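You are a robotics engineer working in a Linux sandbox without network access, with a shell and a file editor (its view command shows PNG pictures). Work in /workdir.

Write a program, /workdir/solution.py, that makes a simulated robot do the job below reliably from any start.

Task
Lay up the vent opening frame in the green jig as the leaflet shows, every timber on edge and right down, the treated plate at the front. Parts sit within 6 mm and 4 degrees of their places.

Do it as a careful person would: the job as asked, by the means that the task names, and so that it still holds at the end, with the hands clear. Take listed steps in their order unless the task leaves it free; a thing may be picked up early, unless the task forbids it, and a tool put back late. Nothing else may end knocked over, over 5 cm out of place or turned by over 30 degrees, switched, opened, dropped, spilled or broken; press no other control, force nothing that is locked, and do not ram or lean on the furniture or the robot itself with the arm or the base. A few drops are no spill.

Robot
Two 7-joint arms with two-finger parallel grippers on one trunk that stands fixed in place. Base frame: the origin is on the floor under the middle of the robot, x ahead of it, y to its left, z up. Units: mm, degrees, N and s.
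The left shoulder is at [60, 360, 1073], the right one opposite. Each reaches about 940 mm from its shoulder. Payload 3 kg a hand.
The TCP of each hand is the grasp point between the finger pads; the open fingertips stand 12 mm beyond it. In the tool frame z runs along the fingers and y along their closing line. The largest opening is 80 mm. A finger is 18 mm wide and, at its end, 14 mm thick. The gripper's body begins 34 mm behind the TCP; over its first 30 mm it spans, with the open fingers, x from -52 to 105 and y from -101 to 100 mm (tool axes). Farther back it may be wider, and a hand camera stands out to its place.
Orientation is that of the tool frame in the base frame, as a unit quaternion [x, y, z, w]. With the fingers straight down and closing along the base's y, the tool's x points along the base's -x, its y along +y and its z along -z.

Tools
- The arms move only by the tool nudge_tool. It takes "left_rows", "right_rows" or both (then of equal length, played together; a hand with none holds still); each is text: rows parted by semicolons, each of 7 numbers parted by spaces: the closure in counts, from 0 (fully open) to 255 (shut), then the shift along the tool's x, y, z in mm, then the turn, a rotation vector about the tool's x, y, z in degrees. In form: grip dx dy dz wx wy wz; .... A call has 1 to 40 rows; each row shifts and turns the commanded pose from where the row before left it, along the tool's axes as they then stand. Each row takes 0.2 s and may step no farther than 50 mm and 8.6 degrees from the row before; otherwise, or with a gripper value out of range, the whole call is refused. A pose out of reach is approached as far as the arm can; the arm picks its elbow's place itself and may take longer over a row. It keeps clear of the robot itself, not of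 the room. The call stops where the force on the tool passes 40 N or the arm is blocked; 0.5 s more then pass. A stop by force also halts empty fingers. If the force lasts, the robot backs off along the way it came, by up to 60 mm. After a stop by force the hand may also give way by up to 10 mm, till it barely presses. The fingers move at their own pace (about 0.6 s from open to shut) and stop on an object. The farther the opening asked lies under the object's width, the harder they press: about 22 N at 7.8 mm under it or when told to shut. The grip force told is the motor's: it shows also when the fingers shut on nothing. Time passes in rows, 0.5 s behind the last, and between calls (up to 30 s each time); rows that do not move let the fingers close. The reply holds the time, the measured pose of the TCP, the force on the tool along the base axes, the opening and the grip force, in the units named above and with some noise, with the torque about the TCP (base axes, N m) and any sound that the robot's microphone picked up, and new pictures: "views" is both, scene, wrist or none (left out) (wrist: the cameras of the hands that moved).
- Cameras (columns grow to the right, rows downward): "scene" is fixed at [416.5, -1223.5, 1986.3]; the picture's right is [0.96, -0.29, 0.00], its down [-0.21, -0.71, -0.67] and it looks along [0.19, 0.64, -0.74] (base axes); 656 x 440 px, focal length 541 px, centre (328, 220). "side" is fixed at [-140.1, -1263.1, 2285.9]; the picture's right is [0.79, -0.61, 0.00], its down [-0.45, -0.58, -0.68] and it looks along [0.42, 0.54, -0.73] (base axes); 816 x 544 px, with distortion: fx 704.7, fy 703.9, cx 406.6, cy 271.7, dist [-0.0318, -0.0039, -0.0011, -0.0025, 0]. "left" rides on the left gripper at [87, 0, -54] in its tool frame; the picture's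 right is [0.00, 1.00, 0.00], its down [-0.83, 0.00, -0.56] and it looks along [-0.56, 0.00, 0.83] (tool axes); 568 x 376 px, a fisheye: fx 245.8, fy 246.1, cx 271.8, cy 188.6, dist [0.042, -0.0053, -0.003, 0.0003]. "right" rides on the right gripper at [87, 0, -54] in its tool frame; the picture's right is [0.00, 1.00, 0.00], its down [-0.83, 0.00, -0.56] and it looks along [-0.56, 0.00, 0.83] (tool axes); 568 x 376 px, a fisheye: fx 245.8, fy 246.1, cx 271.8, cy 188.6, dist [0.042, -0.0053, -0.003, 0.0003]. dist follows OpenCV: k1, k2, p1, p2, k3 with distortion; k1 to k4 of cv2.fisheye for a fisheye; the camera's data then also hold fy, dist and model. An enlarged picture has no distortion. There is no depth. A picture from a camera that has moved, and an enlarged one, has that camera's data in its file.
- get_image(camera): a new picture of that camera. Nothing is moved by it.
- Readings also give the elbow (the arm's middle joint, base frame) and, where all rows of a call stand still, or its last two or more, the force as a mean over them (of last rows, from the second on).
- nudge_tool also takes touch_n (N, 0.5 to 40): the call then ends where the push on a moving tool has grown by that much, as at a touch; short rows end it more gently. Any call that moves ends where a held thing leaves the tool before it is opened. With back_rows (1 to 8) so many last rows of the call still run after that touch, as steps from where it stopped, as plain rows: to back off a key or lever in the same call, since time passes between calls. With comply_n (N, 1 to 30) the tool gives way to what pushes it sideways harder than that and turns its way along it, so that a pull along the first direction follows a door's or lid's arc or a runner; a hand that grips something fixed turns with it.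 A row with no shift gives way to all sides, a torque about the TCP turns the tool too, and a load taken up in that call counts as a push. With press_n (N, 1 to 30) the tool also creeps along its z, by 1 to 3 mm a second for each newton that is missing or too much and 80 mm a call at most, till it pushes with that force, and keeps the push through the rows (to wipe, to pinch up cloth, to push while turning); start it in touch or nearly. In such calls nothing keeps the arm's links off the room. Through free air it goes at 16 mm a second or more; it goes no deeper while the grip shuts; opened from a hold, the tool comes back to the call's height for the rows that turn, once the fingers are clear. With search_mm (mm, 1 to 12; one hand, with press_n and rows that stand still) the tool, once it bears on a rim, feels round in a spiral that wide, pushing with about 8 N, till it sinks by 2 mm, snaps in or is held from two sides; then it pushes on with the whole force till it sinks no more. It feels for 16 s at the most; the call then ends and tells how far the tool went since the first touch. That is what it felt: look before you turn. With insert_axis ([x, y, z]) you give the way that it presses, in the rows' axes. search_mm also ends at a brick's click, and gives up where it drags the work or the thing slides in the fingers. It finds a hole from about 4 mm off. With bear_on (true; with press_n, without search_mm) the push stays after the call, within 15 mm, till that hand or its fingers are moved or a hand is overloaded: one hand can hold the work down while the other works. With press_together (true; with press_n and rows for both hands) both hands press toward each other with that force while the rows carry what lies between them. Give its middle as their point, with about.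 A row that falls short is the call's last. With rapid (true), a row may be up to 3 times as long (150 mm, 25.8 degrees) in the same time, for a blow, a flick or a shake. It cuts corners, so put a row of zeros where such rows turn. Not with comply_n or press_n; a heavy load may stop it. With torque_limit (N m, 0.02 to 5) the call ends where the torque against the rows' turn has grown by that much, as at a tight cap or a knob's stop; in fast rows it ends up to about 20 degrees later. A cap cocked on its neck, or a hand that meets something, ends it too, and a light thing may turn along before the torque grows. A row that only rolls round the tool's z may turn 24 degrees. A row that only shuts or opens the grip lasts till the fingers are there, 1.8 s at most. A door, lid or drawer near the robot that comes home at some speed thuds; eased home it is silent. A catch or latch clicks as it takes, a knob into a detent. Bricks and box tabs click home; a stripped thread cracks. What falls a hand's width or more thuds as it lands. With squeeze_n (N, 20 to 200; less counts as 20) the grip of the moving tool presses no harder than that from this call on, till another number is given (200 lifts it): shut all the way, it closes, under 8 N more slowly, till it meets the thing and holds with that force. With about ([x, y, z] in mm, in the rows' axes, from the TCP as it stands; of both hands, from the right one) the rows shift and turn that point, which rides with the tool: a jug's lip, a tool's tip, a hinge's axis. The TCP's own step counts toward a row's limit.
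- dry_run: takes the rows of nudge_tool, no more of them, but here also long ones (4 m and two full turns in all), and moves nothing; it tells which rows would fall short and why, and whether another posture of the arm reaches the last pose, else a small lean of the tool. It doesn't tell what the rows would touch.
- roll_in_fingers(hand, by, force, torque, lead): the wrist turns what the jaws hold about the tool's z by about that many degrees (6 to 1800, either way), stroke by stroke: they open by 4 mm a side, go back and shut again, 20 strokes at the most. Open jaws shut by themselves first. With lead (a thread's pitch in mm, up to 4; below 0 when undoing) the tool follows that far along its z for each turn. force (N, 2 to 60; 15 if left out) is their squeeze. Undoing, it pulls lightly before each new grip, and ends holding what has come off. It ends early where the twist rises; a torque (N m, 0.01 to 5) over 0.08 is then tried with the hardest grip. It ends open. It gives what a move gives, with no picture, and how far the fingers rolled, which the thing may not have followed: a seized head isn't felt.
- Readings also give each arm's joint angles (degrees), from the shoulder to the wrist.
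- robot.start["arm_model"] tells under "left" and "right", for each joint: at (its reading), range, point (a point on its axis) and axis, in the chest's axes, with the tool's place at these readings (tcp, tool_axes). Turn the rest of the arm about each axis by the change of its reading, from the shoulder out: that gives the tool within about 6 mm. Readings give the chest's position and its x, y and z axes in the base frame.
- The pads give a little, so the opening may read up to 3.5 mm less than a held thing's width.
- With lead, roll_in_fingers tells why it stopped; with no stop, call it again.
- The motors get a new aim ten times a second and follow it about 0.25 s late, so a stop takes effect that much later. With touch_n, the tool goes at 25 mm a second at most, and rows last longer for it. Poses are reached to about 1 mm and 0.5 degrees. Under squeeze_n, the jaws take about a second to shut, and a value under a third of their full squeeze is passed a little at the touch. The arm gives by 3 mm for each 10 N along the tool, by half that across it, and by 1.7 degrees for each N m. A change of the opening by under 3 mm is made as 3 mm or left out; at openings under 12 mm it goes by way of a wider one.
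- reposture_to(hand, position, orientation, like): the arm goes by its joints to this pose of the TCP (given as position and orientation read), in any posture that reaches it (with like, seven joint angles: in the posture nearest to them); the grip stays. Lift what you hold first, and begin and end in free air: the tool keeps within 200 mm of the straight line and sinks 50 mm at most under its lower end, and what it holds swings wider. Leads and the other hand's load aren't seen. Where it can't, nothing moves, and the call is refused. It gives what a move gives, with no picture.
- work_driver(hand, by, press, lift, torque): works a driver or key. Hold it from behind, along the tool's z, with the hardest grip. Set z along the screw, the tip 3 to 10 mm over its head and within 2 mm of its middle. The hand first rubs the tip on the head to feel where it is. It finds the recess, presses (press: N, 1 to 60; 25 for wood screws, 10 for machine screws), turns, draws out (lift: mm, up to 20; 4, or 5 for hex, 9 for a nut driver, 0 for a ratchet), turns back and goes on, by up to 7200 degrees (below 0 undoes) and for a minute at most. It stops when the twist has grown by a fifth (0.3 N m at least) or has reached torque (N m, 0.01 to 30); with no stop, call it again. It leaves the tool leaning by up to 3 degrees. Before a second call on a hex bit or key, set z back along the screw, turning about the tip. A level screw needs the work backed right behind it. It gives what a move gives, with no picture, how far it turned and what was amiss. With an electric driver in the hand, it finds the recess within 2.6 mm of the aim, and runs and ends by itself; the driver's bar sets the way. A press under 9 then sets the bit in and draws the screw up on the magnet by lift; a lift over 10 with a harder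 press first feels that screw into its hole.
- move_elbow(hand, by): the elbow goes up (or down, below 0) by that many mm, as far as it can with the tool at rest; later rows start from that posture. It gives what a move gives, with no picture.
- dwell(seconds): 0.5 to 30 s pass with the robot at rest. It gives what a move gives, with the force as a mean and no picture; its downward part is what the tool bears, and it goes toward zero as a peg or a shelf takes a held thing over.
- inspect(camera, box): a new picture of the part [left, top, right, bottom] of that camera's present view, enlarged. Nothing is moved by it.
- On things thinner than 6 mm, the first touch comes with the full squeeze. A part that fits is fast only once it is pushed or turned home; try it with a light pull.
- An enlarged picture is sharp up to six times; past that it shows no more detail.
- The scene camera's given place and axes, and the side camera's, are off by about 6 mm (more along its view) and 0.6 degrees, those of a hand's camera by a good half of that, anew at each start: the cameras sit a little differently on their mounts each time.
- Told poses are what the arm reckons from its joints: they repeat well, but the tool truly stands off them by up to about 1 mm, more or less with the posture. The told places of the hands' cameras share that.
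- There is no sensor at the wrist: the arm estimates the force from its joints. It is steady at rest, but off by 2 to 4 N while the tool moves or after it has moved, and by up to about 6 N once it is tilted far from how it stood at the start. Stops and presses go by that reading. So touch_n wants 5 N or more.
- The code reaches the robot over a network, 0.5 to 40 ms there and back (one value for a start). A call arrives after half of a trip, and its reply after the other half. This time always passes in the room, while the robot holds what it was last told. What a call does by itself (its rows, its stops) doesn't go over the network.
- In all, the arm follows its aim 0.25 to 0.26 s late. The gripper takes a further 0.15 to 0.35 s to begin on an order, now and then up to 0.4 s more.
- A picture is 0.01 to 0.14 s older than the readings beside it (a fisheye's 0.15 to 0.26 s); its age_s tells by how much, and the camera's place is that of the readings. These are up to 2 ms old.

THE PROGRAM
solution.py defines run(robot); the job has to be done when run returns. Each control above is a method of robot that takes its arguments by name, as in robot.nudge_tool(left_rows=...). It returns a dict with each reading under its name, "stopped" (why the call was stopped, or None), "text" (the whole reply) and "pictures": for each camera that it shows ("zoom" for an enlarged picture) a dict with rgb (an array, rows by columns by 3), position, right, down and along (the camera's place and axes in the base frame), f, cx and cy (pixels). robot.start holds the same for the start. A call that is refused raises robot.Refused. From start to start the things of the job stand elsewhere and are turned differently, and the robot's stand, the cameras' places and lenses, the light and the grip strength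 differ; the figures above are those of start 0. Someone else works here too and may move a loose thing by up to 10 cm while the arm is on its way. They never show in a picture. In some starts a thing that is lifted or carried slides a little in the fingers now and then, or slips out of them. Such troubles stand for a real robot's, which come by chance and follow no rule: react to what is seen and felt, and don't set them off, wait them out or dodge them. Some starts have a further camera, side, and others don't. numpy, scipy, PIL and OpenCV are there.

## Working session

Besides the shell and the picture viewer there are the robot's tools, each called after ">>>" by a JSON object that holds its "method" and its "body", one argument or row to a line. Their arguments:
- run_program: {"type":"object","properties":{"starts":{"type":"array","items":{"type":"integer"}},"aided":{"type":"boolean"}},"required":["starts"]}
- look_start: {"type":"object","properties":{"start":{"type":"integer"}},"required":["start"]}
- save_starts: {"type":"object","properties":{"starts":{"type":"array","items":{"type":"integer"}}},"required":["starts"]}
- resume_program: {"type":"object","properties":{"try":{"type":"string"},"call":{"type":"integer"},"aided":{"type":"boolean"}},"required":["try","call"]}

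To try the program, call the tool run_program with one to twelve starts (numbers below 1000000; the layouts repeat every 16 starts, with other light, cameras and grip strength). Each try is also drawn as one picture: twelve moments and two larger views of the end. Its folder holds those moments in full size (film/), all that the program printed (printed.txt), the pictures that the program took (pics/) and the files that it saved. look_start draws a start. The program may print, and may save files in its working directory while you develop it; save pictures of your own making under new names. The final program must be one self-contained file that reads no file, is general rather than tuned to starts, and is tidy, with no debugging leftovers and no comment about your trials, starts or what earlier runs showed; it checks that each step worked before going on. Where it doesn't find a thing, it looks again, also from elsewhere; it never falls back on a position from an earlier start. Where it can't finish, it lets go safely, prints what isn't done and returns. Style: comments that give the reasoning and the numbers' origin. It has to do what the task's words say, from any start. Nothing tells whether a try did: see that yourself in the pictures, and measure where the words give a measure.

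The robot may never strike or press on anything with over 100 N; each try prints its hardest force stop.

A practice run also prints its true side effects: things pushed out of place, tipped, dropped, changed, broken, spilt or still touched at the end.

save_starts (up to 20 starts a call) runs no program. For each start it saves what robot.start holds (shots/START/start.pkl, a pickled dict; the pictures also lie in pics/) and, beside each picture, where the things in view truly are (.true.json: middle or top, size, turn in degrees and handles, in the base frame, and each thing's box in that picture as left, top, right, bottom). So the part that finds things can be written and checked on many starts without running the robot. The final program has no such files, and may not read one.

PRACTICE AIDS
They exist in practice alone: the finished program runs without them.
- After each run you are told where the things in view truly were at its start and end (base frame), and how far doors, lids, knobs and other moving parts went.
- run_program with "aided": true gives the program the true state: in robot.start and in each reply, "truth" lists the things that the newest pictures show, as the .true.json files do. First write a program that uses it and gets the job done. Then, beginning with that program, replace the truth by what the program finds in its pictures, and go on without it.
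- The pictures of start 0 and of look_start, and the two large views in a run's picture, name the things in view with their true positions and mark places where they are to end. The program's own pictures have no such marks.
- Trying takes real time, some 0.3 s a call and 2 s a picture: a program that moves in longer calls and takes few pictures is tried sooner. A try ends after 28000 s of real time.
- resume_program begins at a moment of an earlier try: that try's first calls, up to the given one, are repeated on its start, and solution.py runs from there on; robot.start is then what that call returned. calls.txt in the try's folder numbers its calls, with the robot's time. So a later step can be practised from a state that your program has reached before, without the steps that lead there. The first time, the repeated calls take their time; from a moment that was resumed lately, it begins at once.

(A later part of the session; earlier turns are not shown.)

View /workdir/pics/a.png

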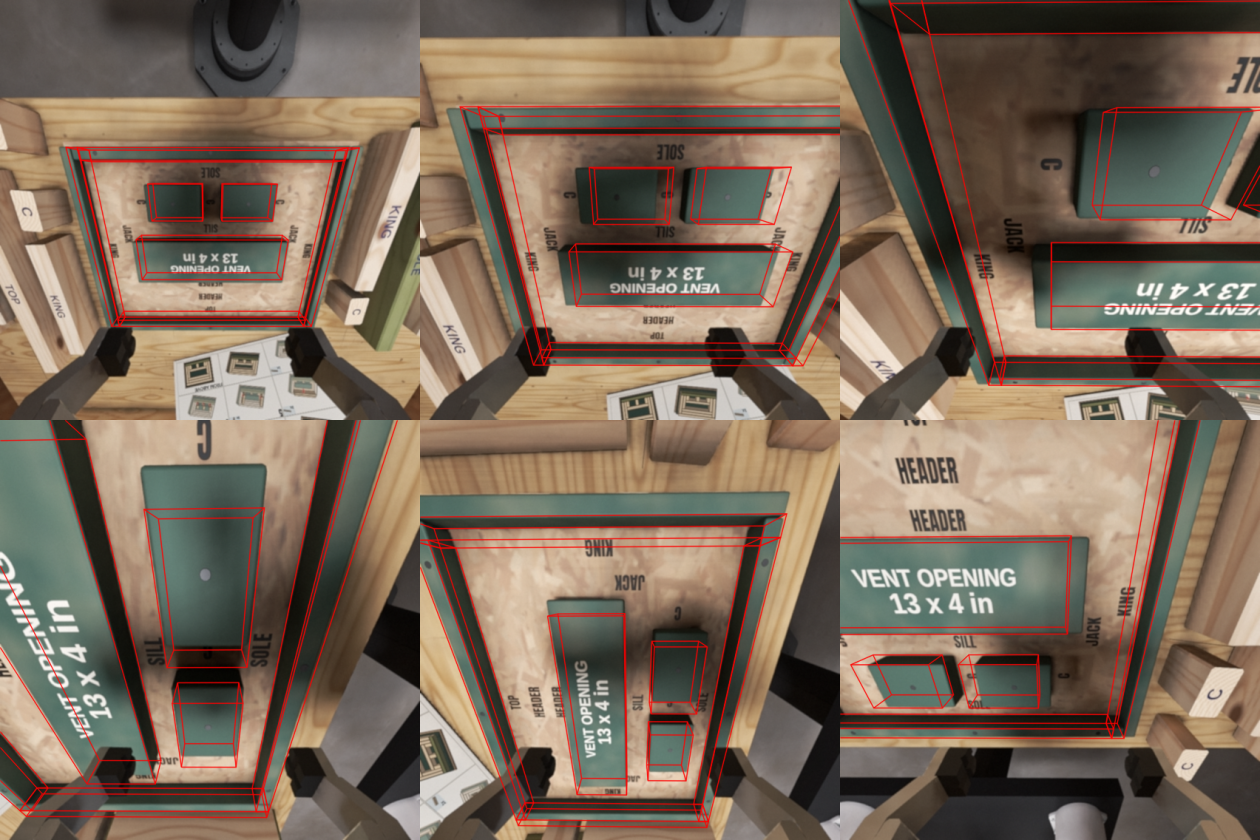

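```bash
cd /workdir; ls; wc -l src/*; pgrep -af python
```

```text
ba.py
ba2.py
build.sh
data.py
lib.py
lib0.py
lib1.py
pics
runs
rv.py
shots
show.py
solution.py
src
start0
t_cal.py
t_hand.py
t_leaf.py
t_mess.py
t_plan.py
t_sur.py
tmp
tp.sh
vis0.py
   106 src/a_base.py
    99 src/b_boxes.py
   239 src/c_view.py
   386 src/d_timbers.py
   259 src/e_arm.py
   256 src/f_plan.py
   207 src/f_strokes.py
   568 src/g_job.py
  2120 total
8702 xargs -P 1 -I{} sh -c nice timeout 300 python m_rec.py - {} >> b_c8.txt 2>&1 || echo {} TIMEOUT >> b_c8.txt
10430 sh -c nice timeout 300 python m_rec.py - 393 >> b_c8.txt 2>&1 || echo 393 TIMEOUT >> b_c8.txt
10431 timeout 300 python m_rec.py - 393
```

```bash
cd /workdir; cat src/a_base.py src/b_boxes.py src/c_view.py
```

```text
"""Lays up the vent opening frame in the green jig.

The leaflet's order is: both plates, king studs, headers, jack studs, cripples, sill.
Every joint has 1 mm of play, so each hand first calibrates its camera against the jig.
From then on all places are in the jig's frame: origin in the middle of its floor, x toward
the top plate, y to the left, z up. Units are mm, degrees and N.
"""
import collections
import contextlib
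import functools
import itertools

import cv2
import numpy as np
from scipy.spatial.transform import Rotation

# ---------------------------------------------------------------- the work

THICK, HIGH = 38.0, 89.0        # section of a 2x4 on edge
WEIGHT = 0.0154                 # N for each mm of length: a plate weighs 7.4 N
CHAMFER = 3.0                   # eased edges along the grain
LENGTH = {"sole plate": 482.0, "top plate": 482.0, "king stud": 284.0, "header": 404.0,
          "jack stud": 206.0, "cripple": 70.0, "sill": 326.0}

# The jig, as measured with the hand cameras and by touch: an 18 mm board that carries a
# 20 mm fence and three blocks, all 38 mm high. Rows are x from, x to, y from, y to.
RIM, BENCH = 38.0, -18.0
INSIDE = np.array([182.0, 242.0])
JIG_PARTS = [(-202, -182, -242, 242), (182, 202, -242, 242), (-202, 202, 242, 262),
             (-202, 202, -262, -242), (-32, 64, -163, 163), (-142, -72, 20, 124),
             (-142, -72, -124, -20)]
JIG_BEVEL = 1.5
BOARD = np.array([214.0, 274.0])

# ---------------------------------------------------------------- the robot

TIP = 12.2                      # fingertips beyond the TCP
SHOULDER = {"left": (60.0, 360.0, 1073.0), "right": (60.0, -360.0, 1073.0)}
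# From the arm model: the wrist lies 207 mm behind the TCP and 88 mm beside the tool's axis,
# and at most 719 mm from the shoulder. The last joint turns from -209 to 119 degrees.
WRIST_BACK, WRIST_SIDE, WRIST_NEAR, WRIST_REACH = 207.0, 88.0, 260.0, 711.0
UPPER_ARM, FOREARM = 327.0, 393.0
LAST_JOINT = (-195.0, 105.0)
POSTURE = [0, 0, 0, 120, 0, 60, 0]     # elbow up, with the turning joints in mid-range
PARKING = {"left": (470.0, 590.0, 1200.0), "right": (470.0, -590.0, 1200.0)}
X, Y, Z = np.eye(3)
DOWN = np.diag([-1.0, 1.0, -1.0])   # fingers down, closing along y, camera toward the robot


def unit(v):
    return v / (np.linalg.norm(v, axis=-1, keepdims=True) + 1e-12)


def turn(axis, degrees):
    return cv2.Rodrigues(np.radians(degrees) * np.asarray(axis, float))[0]


def turn_of(matrix):
    """The rotation vector of a matrix, in degrees."""
    return Rotation.from_matrix(matrix).as_rotvec(degrees=True)


def axes_from(x, y):
    return np.array([x, y, np.cross(x, y)]).T


def lattice(xs, ys, zs):
    return np.array(list(itertools.product(xs, ys, zs)), float)


class Pose:
    """A rigid transform: a place p and axes R (as columns)."""

    def __init__(self, p=(0, 0, 0), R=np.eye(3)):
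        self.p, self.R = np.array(p, float), np.array(R, float)

    def __matmul__(self, other):
        return Pose(self.p + self.R @ other.p, self.R @ other.R)

    def inv(self):
        return Pose(-self.p @ self.R, self.R.T)

    def apply(self, points):
        return np.asarray(points, float) @ self.R.T + self.p

    def local(self, points):
        return (np.asarray(points, float) - self.p) @ self.R

    def shifted(self, by):
        return Pose(self.p + by, self.R)

    def nudged(self, step):
        """Moved by a shift (mm) and a turn (degrees), both along its own axes."""
        return self @ Pose(step[:3], turn(step[3:], 1.0))

    def turned(self, axis, degrees, about):
        R = turn(axis, degrees)
        return Pose(about + R @ (self.p - about), R @ self.R)

    def heading(self):
        return np.degrees(np.arctan2(self.R[1, 0], self.R[0, 0]))


# The hand camera's nominal mount in the tool frame: it looks 34.2 degrees off the fingers.
MOUNT = Pose((87, 0, -54), turn(Y, -34.2) @ turn(Z, 90))


# ---------------------------------------------------------------- boxes

CORNERS = lattice((-1, 1), (-1, 1), (-1, 1))


class Box:
    """A cuboid. A timber's x runs along its length, y through it and z up its height."""

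    def __init__(self, pose, half, kind=None):
        self.pose, self.half, self.kind = pose, np.array(half, float), kind

    @staticmethod
    def spanning(x0, x1, y0, y1, z0, z1):
        low, high = np.array([x0, y0, z0], float), np.array([x1, y1, z1], float)
        return Box(Pose((low + high) / 2), abs(high - low) / 2)

    @staticmethod
    def timber(kind, pose=Pose()):
        return Box(pose, (LENGTH[kind] / 2, THICK / 2, HIGH / 2), kind)

    def at(self, pose):
        return Box(pose, self.half, self.kind)

    def shifted(self, by):
        return self.at(self.pose.shifted(by))

    def corners(self):
        return self.pose.apply(CORNERS * self.half)

    def heights(self):
        z = self.corners()[:, 2]
        return z.min(), z.max()

    def extent(self, way):
        """Its size along a direction."""
        return 2 * abs(way @ self.pose.R) @ self.half

    def level(self):
        """Whether one of its faces lies level, within half a degree."""
        return abs(self.pose.R[2]).max() > np.cos(np.radians(0.5))

    def tilt(self):
        return np.degrees(np.arccos(min(1.0, abs(self.pose.R[2, 2]))))


def stacked(boxes):
    return (np.array([b.pose.p for b in boxes]), np.array([b.pose.R for b in boxes]),
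            np.array([b.half for b in boxes]))


def clearance(these, those):
    """For two stacks of boxes, the gap between each pair; below 0 they overlap.

    It is the widest gap along any of the 15 axes that can separate two cuboids. For pairs
    that are well apart along x, y or z, that distance will do.
    """
    (pa, Ra, ha), (pb, Rb, hb) = these, those
    wide_a, wide_b = (abs(Ra) @ ha[..., None])[..., 0], (abs(Rb) @ hb[..., None])[..., 0]
    gap = (abs(pb - pa[:, None]) - wide_a[:, None] - wide_b).max(-1)
    i, j = np.nonzero(gap < 35)
    a, b = Ra[i].transpose(0, 2, 1), Rb[j].transpose(0, 2, 1)
    axes = unit(np.concatenate([a, b, np.cross(a[:, :, None], b[:, None]).reshape(-1, 9, 3)], 1))
    apart = (abs(axes @ (pb[j] - pa[i])[..., None])
             - abs(axes @ Ra[i]) @ ha[i, :, None] - abs(axes @ Rb[j]) @ hb[j, :, None])
    proper = (axes ** 2).sum(-1) > 0.99     # parallel edges give no axis
    gap[i, j] = np.where(proper, apart[..., 0], -np.inf).max(-1, initial=-np.inf)
    return gap


def gaps(these, those):
    return clearance(stacked(these), stacked(those))


def distances(points, boxes):
    """How far each point is from the nearest of the boxes."""
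    p, R, half = stacked(boxes)
    return (abs((points - p[:, None]) @ R) - half[:, None]).max(-1).min(0)


def hidden(points, eye, boxes, margin=1.5, skip=0.02):
    """Which points have one of the boxes between them and the eye.

    The first part of the way is skipped, so that a box that merely touches doesn't hide.
    """
    if not boxes:
        return np.zeros(len(points), bool)
    p, R, half = stacked(boxes)
    start = (points[None] - p[:, None]) @ R
    ray = (eye - points) @ R + 1e-9
    near, far = (-half[:, None] - margin - start) / ray, (half[:, None] + margin - start) / ray
    enter, leave = np.minimum(near, far).max(-1), np.maximum(near, far).min(-1)
    return (np.maximum(enter, skip) < np.minimum(leave, 1.0)).any(0)


JIG = [Box.spanning(*part, 0, RIM) for part in JIG_PARTS]
BASE = Box.spanning(-BOARD[0], BOARD[0], -BOARD[1], BOARD[1], BENCH, 0)
TABLE = Box.spanning(-2000, 2000, -2000, 2000, BENCH - 200, BENCH)
FIXED = JIG + [BASE, TABLE]

# ---------------------------------------------------------------- pictures

# Parts of the fisheye picture to have enlarged, which also takes the distortion out.
WIDE, CLOSE = [100, 0, 444, 300], [130, 20, 414, 304]
TURNS = 12                      # edge directions told apart when searching
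FAINT = 0.05                    # slope of the log colour per pixel that the grain reaches


class View:
    """An enlarged picture of a hand camera, and where in the jig's frame it was taken."""

    def __init__(self, picture, tcp, opening, frame=Pose(), error=np.zeros(6)):
        axes = np.array([picture["right"], picture["down"], picture["along"]]).T
        axes = Rotation.from_matrix(axes).as_matrix()
        # The camera's place is reckoned from the TCP, so that eye and hand share their errors.
        self.told = Pose(tcp + axes @ MOUNT.R.T @ MOUNT.p, axes)
        self.f, self.centre = picture["f"], np.array([picture["cx"], picture["cy"]])
        # In the logarithm an edge is as strong in the hand's shadow as in the light.
        self.log = np.log(cv2.GaussianBlur(picture["rgb"].astype(np.float32), (0, 0), 0.7) + 12)
        self.free = self.past_gripper(opening, MOUNT.nudged(error))
        self.place(frame, error)
        self.maps = None

    def place(self, frame, error):
        self.camera = frame.inv() @ self.told.nudged(error)

    def past_gripper(self, opening, mount):
        """The pixels that show neither the fingers nor the gripper's body."""
        free = np.ones(self.log.shape[:2], np.uint8)
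        for side in (-1, 1):
            finger = [(x, side * (opening / 2 + y), z) for x in (-11, 12)
                      for y, z in ((-1, 13), (16, 13), (-1, -10), (2, -45), (34, -45))]
            outline = self.project(finger, mount).astype(np.int32)
            cv2.fillConvexPoly(free, cv2.convexHull(outline), 0)
        free[int(self.centre[1] + 0.68 * self.f):] = 0      # the body, 34 degrees off the axis
        return cv2.erode(free, np.ones((7, 7)), borderValue=0)

    def project(self, points, camera=None):
        q = (camera or self.camera).local(points)
        return q[..., :2] / np.maximum(q[..., 2:], 1.0) * self.f + self.centre

    def rays(self, pixels):
        flat = (pixels - self.centre) / self.f
        return np.concatenate([flat, np.ones_like(flat[..., :1])], -1) @ self.camera.R.T

    def index(self, pixels):
        last = np.array(self.free.shape[::-1]) - 1
        column, row = np.moveaxis(np.clip(pixels + 0.5, 0, last).astype(int), -1, 0)
        return row, column

    def shows(self, points, blockers=()):
        return (self.free[self.index(self.project(points))] > 0) & ~hidden(
            points, self.camera.p, blockers)

    def colours(self, pixels):
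        grid = pixels.reshape(len(pixels), -1, 2).astype(np.float32)
        found = cv2.remap(self.log, grid, None, cv2.INTER_LINEAR, borderMode=cv2.BORDER_REPLICATE)
        return found.reshape(*pixels.shape[:-1], 3)

    def slopes(self, points, along, span):
        """The colour's slope across edges through the points, at offsets up to span pixels.

        Returns the edges' pixels and normals, the offsets, and the slopes at these.
        """
        pixels = self.project(points)
        tangent = unit(self.project(points + along) - pixels)
        normal = tangent[:, ::-1] * (1, -1)
        offsets = np.linspace(-span - 1, span + 1, int(4 * span) + 5)
        line = pixels[:, None] + offsets[:, None] * normal[:, None]
        profile = np.mean([self.colours(line + k * tangent[:, None]) for k in range(-4, 5, 2)], 0)
        return pixels, normal, offsets[2:-2], (profile[:, 4:] - profile[:, :-4]) / 2

    def edge_maps(self):
        """For each of TURNS directions, how surely (0 to 1) an edge passes each pixel."""
        if self.maps is None:
            # Pale wood in bright light comes out nearly white, so the highlights are spread.
            tones = self.log + 0.5 * (np.exp(self.log) / 267) ** 6
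            gx, gy = (cv2.Sobel(tones, -1, *d) / 8 for d in ((1, 0), (0, 1)))
            xx, xy, yy = (cv2.GaussianBlur(g.sum(-1), (0, 0), 1.0)
                          for g in (gx * gx, gx * gy, gy * gy))
            power = np.hypot(xx - yy, 2 * xy)
            direction = np.arctan2(2 * xy, xx - yy) / 2 + np.pi / 2
            sure = power / (power + 2 * FAINT ** 2 + 0.5 * cv2.GaussianBlur(power, (0, 0), 2.5))
            self.maps = np.array([
                cv2.dilate(sure * np.cos(direction - k * np.pi / TURNS) ** 16, np.ones((3, 3)))
                for k in range(TURNS)], np.float32)
        return self.maps

    def support(self, points, along):
        """How surely edges pass the points in these directions, and which are in view."""
        pixels = self.project(points)
        step = self.project(points + along) - pixels
        k = np.rint(np.arctan2(step[..., 1], step[..., 0]) * TURNS / np.pi).astype(int) % TURNS
        row, column = self.index(pixels)
        return self.edge_maps()[k, row, column], self.free[row, column] > 0


def peaks(offsets, strength):
    """The place and height of each row's best peak; those near the middle are preferred."""
    rows = np.arange(len(strength))
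    weighted = strength * np.exp(-0.7 * (offsets / offsets[-1]) ** 2)
    inner = strength[:, 1:-1]
    crest = (inner >= strength[:, :-2]) & (inner >= strength[:, 2:])
    k = (weighted[:, 1:-1] * crest).argmax(1) + 1
    before, top, after = (strength[rows, k + i] for i in (-1, 0, 1))
    shift = np.clip((before - after) / (2 * (before - 2 * top + after) - 1e-9), -1, 1)
    return offsets[k] + shift * (offsets[1] - offsets[0]), top * crest[rows, k - 1]


def robust_fit(residuals, start, scale, stiffness):
    """Least squares that discounts residuals beyond scale; stiffness holds weak unknowns."""
    x = np.array(start, float)
    for _ in range(4):
        r = residuals(x)
        J = np.array([(residuals(x + 0.05 * e) - r) / 0.05 for e in np.eye(len(x))]).T
        weighted = J.T / (1 + (r / scale) ** 2)
        hold = np.diag(np.broadcast_to(stiffness, x.shape))
        x -= np.linalg.solve(weighted @ J + hold, weighted @ r + hold @ (x - start))
    return x


# ---------------------------------------------------------------- finding the jig

def painted(colours):
    """Which colours are the jig's blue-green. Even treated wood has far less blue than red."""
    red, green, blue = np.moveaxis(colours, -1, 0)
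    return (green > red + 0.1) & (blue > red - 0.05)


def spot_jig(view, heights):
    """The jig's frame within some mm, from its blue-green parts; None if it isn't in view."""
    step = 4.0
    best, frame = 0.45, None    # the jig itself matches by 0.7 and more
    xs, ys = np.arange(-212, 213, step), np.arange(-272, 273, step)
    pattern = np.zeros((len(xs), len(ys)), np.float32)
    for x0, x1, y0, y1 in JIG_PARTS:
        pattern[np.ix_((xs > x0) & (xs < x1), (ys > y0) & (ys < y1))] = 1
    span = np.arange(-500, 501, step)
    grid = np.stack(np.meshgrid(span, span, [RIM], indexing="ij"), -1)[:, :, 0]
    ray = view.rays(np.array(view.free.shape[::-1]) / 2)
    for height, heading in itertools.product(heights, range(-30, 31, 2)):
        middle = view.camera.p + ray * (height - view.camera.p[2]) / ray[2]
        plane = Pose(middle, turn(Z, heading))
        pixels = view.project(plane.apply(grid))
        paint = painted(view.colours(pixels)).astype(np.float32)
        paint[view.free[view.index(pixels)] == 0] = pattern.mean()
        _, match, _, (j, i) = cv2.minMaxLoc(cv2.matchTemplate(paint, pattern, cv2.TM_CCOEFF_NORMED))
        if match > best:
            best, frame = match, plane @ Pose((span[i] - xs[0], span[j] - ys[0], 0))
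    return frame


def jig_edges(eye):
    """Points on the outlines of the green parts as seen from eye, with outward normals.

    A side that faces the eye ends on the floor; one that doesn't, at its bevelled top.
    """
    points, outward = [], []
    for part, axis, side in itertools.product(JIG, (0, 1), (-1, 1)):
        along, out = np.eye(3)[axis], side * np.eye(3)[1 - axis]
        reach = part.half[axis] - 8
        edge = part.pose.p + out * part.half + np.outer(np.arange(-reach, reach, 8), along)
        inside = (abs(edge[0, :2]) <= INSIDE + 1).all()
        facing = (eye - edge[0]) @ out / eye[2]
        if part.half[axis] < 15 or 0 < facing < 0.08 or (facing > 0 and not inside):
            continue
        if facing > 0:
            edge[:, 2] = 0
        else:
            edge[:, 2] = RIM
            edge += JIG_BEVEL * (unit(out - facing * Z) - out - Z)
        clear = ~hidden(edge + out, eye, [b for b in JIG if b is not part])
        points.append(edge[clear])
        outward.append(np.tile(out, (clear.sum(), 1)))
    return np.concatenate(points), np.concatenate(outward)


def calibrate(views, frame, height_known):
    """Fits the jig's frame and the camera's mounting error to the jig's edges in the views.

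    Returns both, with the median miss in pixels. The camera's height on the hand and the
    jig's height can hardly be told apart, so one of them is held.
    """
    def settle(x):
        moved = frame.nudged([*x[:3], 0, 0, x[3]])
        for view in views:
            view.place(moved, x[4:10])
        return moved

    def residuals(x):
        settle(x)
        # Glare makes bright areas bleed over dark ones by the same amount at every edge.
        return np.concatenate([((view.project(points) - pixels) * normal).sum(1) + x[10]
                               for view, points, pixels, normal in found])

    x = np.zeros(11)
    stiffness = [1e-4, 1e-4, 1e6 if height_known else 1e-4, 1e-4] + [0.05] * 3 + [1.0] * 4
    for span in (12, 8, 5, 3, 2):
        settle(x)
        found = []
        for view in views:
            points, out = jig_edges(view.camera.p)
            pixels, normal, offsets, slopes = view.slopes(points, np.cross(out, Z), span)
            # The paint has the least red, so red rises outward.
            sign = np.sign(((view.project(points + out) - pixels) * normal).sum(1))[:, None]
            red = np.exp(view.colours(pixels[:, None] + offsets[:, None] * normal[:, None]))[..., 0]
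            shift, height = peaks(offsets, slopes[..., 0] * sign * np.sqrt(red / 100))
            good = view.shows(points) & (height > FAINT)
            found.append((view, points[good], (pixels + shift[:, None] * normal)[good],
                          (normal * sign)[good]))
        x = robust_fit(residuals, x, span / 4, stiffness)
    return settle(x), x[4:10], np.median(abs(residuals(x)))


def find_leaflet(views):
    """A box round the leaflet, an A3 sheet that leans back by 30 degrees behind the jig.

    Its outline is where paper, which has much blue in it, meets wood, which has little.
    """
    half, lean = np.array([210.0, 148.0]), Pose(R=turn(Y, 30)) @ Pose((0, 0, 148))
    rim = [(u, -1) for u in np.linspace(-0.95, 0.95, 12)]
    rim += [(u, v) for u in (-1, 1) for v in np.linspace(-0.9, 0.9, 8)]
    best = np.array([320.0, 50.0, 0.0])
    for steps, band in (((20, 25, 5), 20), ((4, 5, 1), 8)):
        inner, outer = (lean.apply(np.insert(rim * (half + b), 0, 0, 1)) for b in (-band, band))
        places = best + np.array(list(itertools.product(range(-7, 8), repeat=3))) * steps
        turned = Rotation.from_euler("z", -places[:, 2], degrees=True).as_matrix()
        feet = np.insert(places[:, None, :2], 2, BENCH, 2)
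        score = 0.0
        for view in views:
            paper, wood = (view.index(view.project(p @ turned + feet)) for p in (inner, outer))
            step = np.clip(view.log[paper][..., 2] - view.log[wood][..., 2], -0.3, 0.3)
            white = np.ptp(view.log[paper], axis=-1) < 0.25
            shown = view.free[paper] * view.free[wood]
            score = score + (np.minimum(step, 0.3 * white) * shown).sum(1)
        best = places[score.argmax()]
    sheet = Pose((*best[:2], BENCH), turn(Z, best[2])) @ lean
    return Box(sheet @ Pose((30, 0, 0)), (38, *(half + 10)))
```

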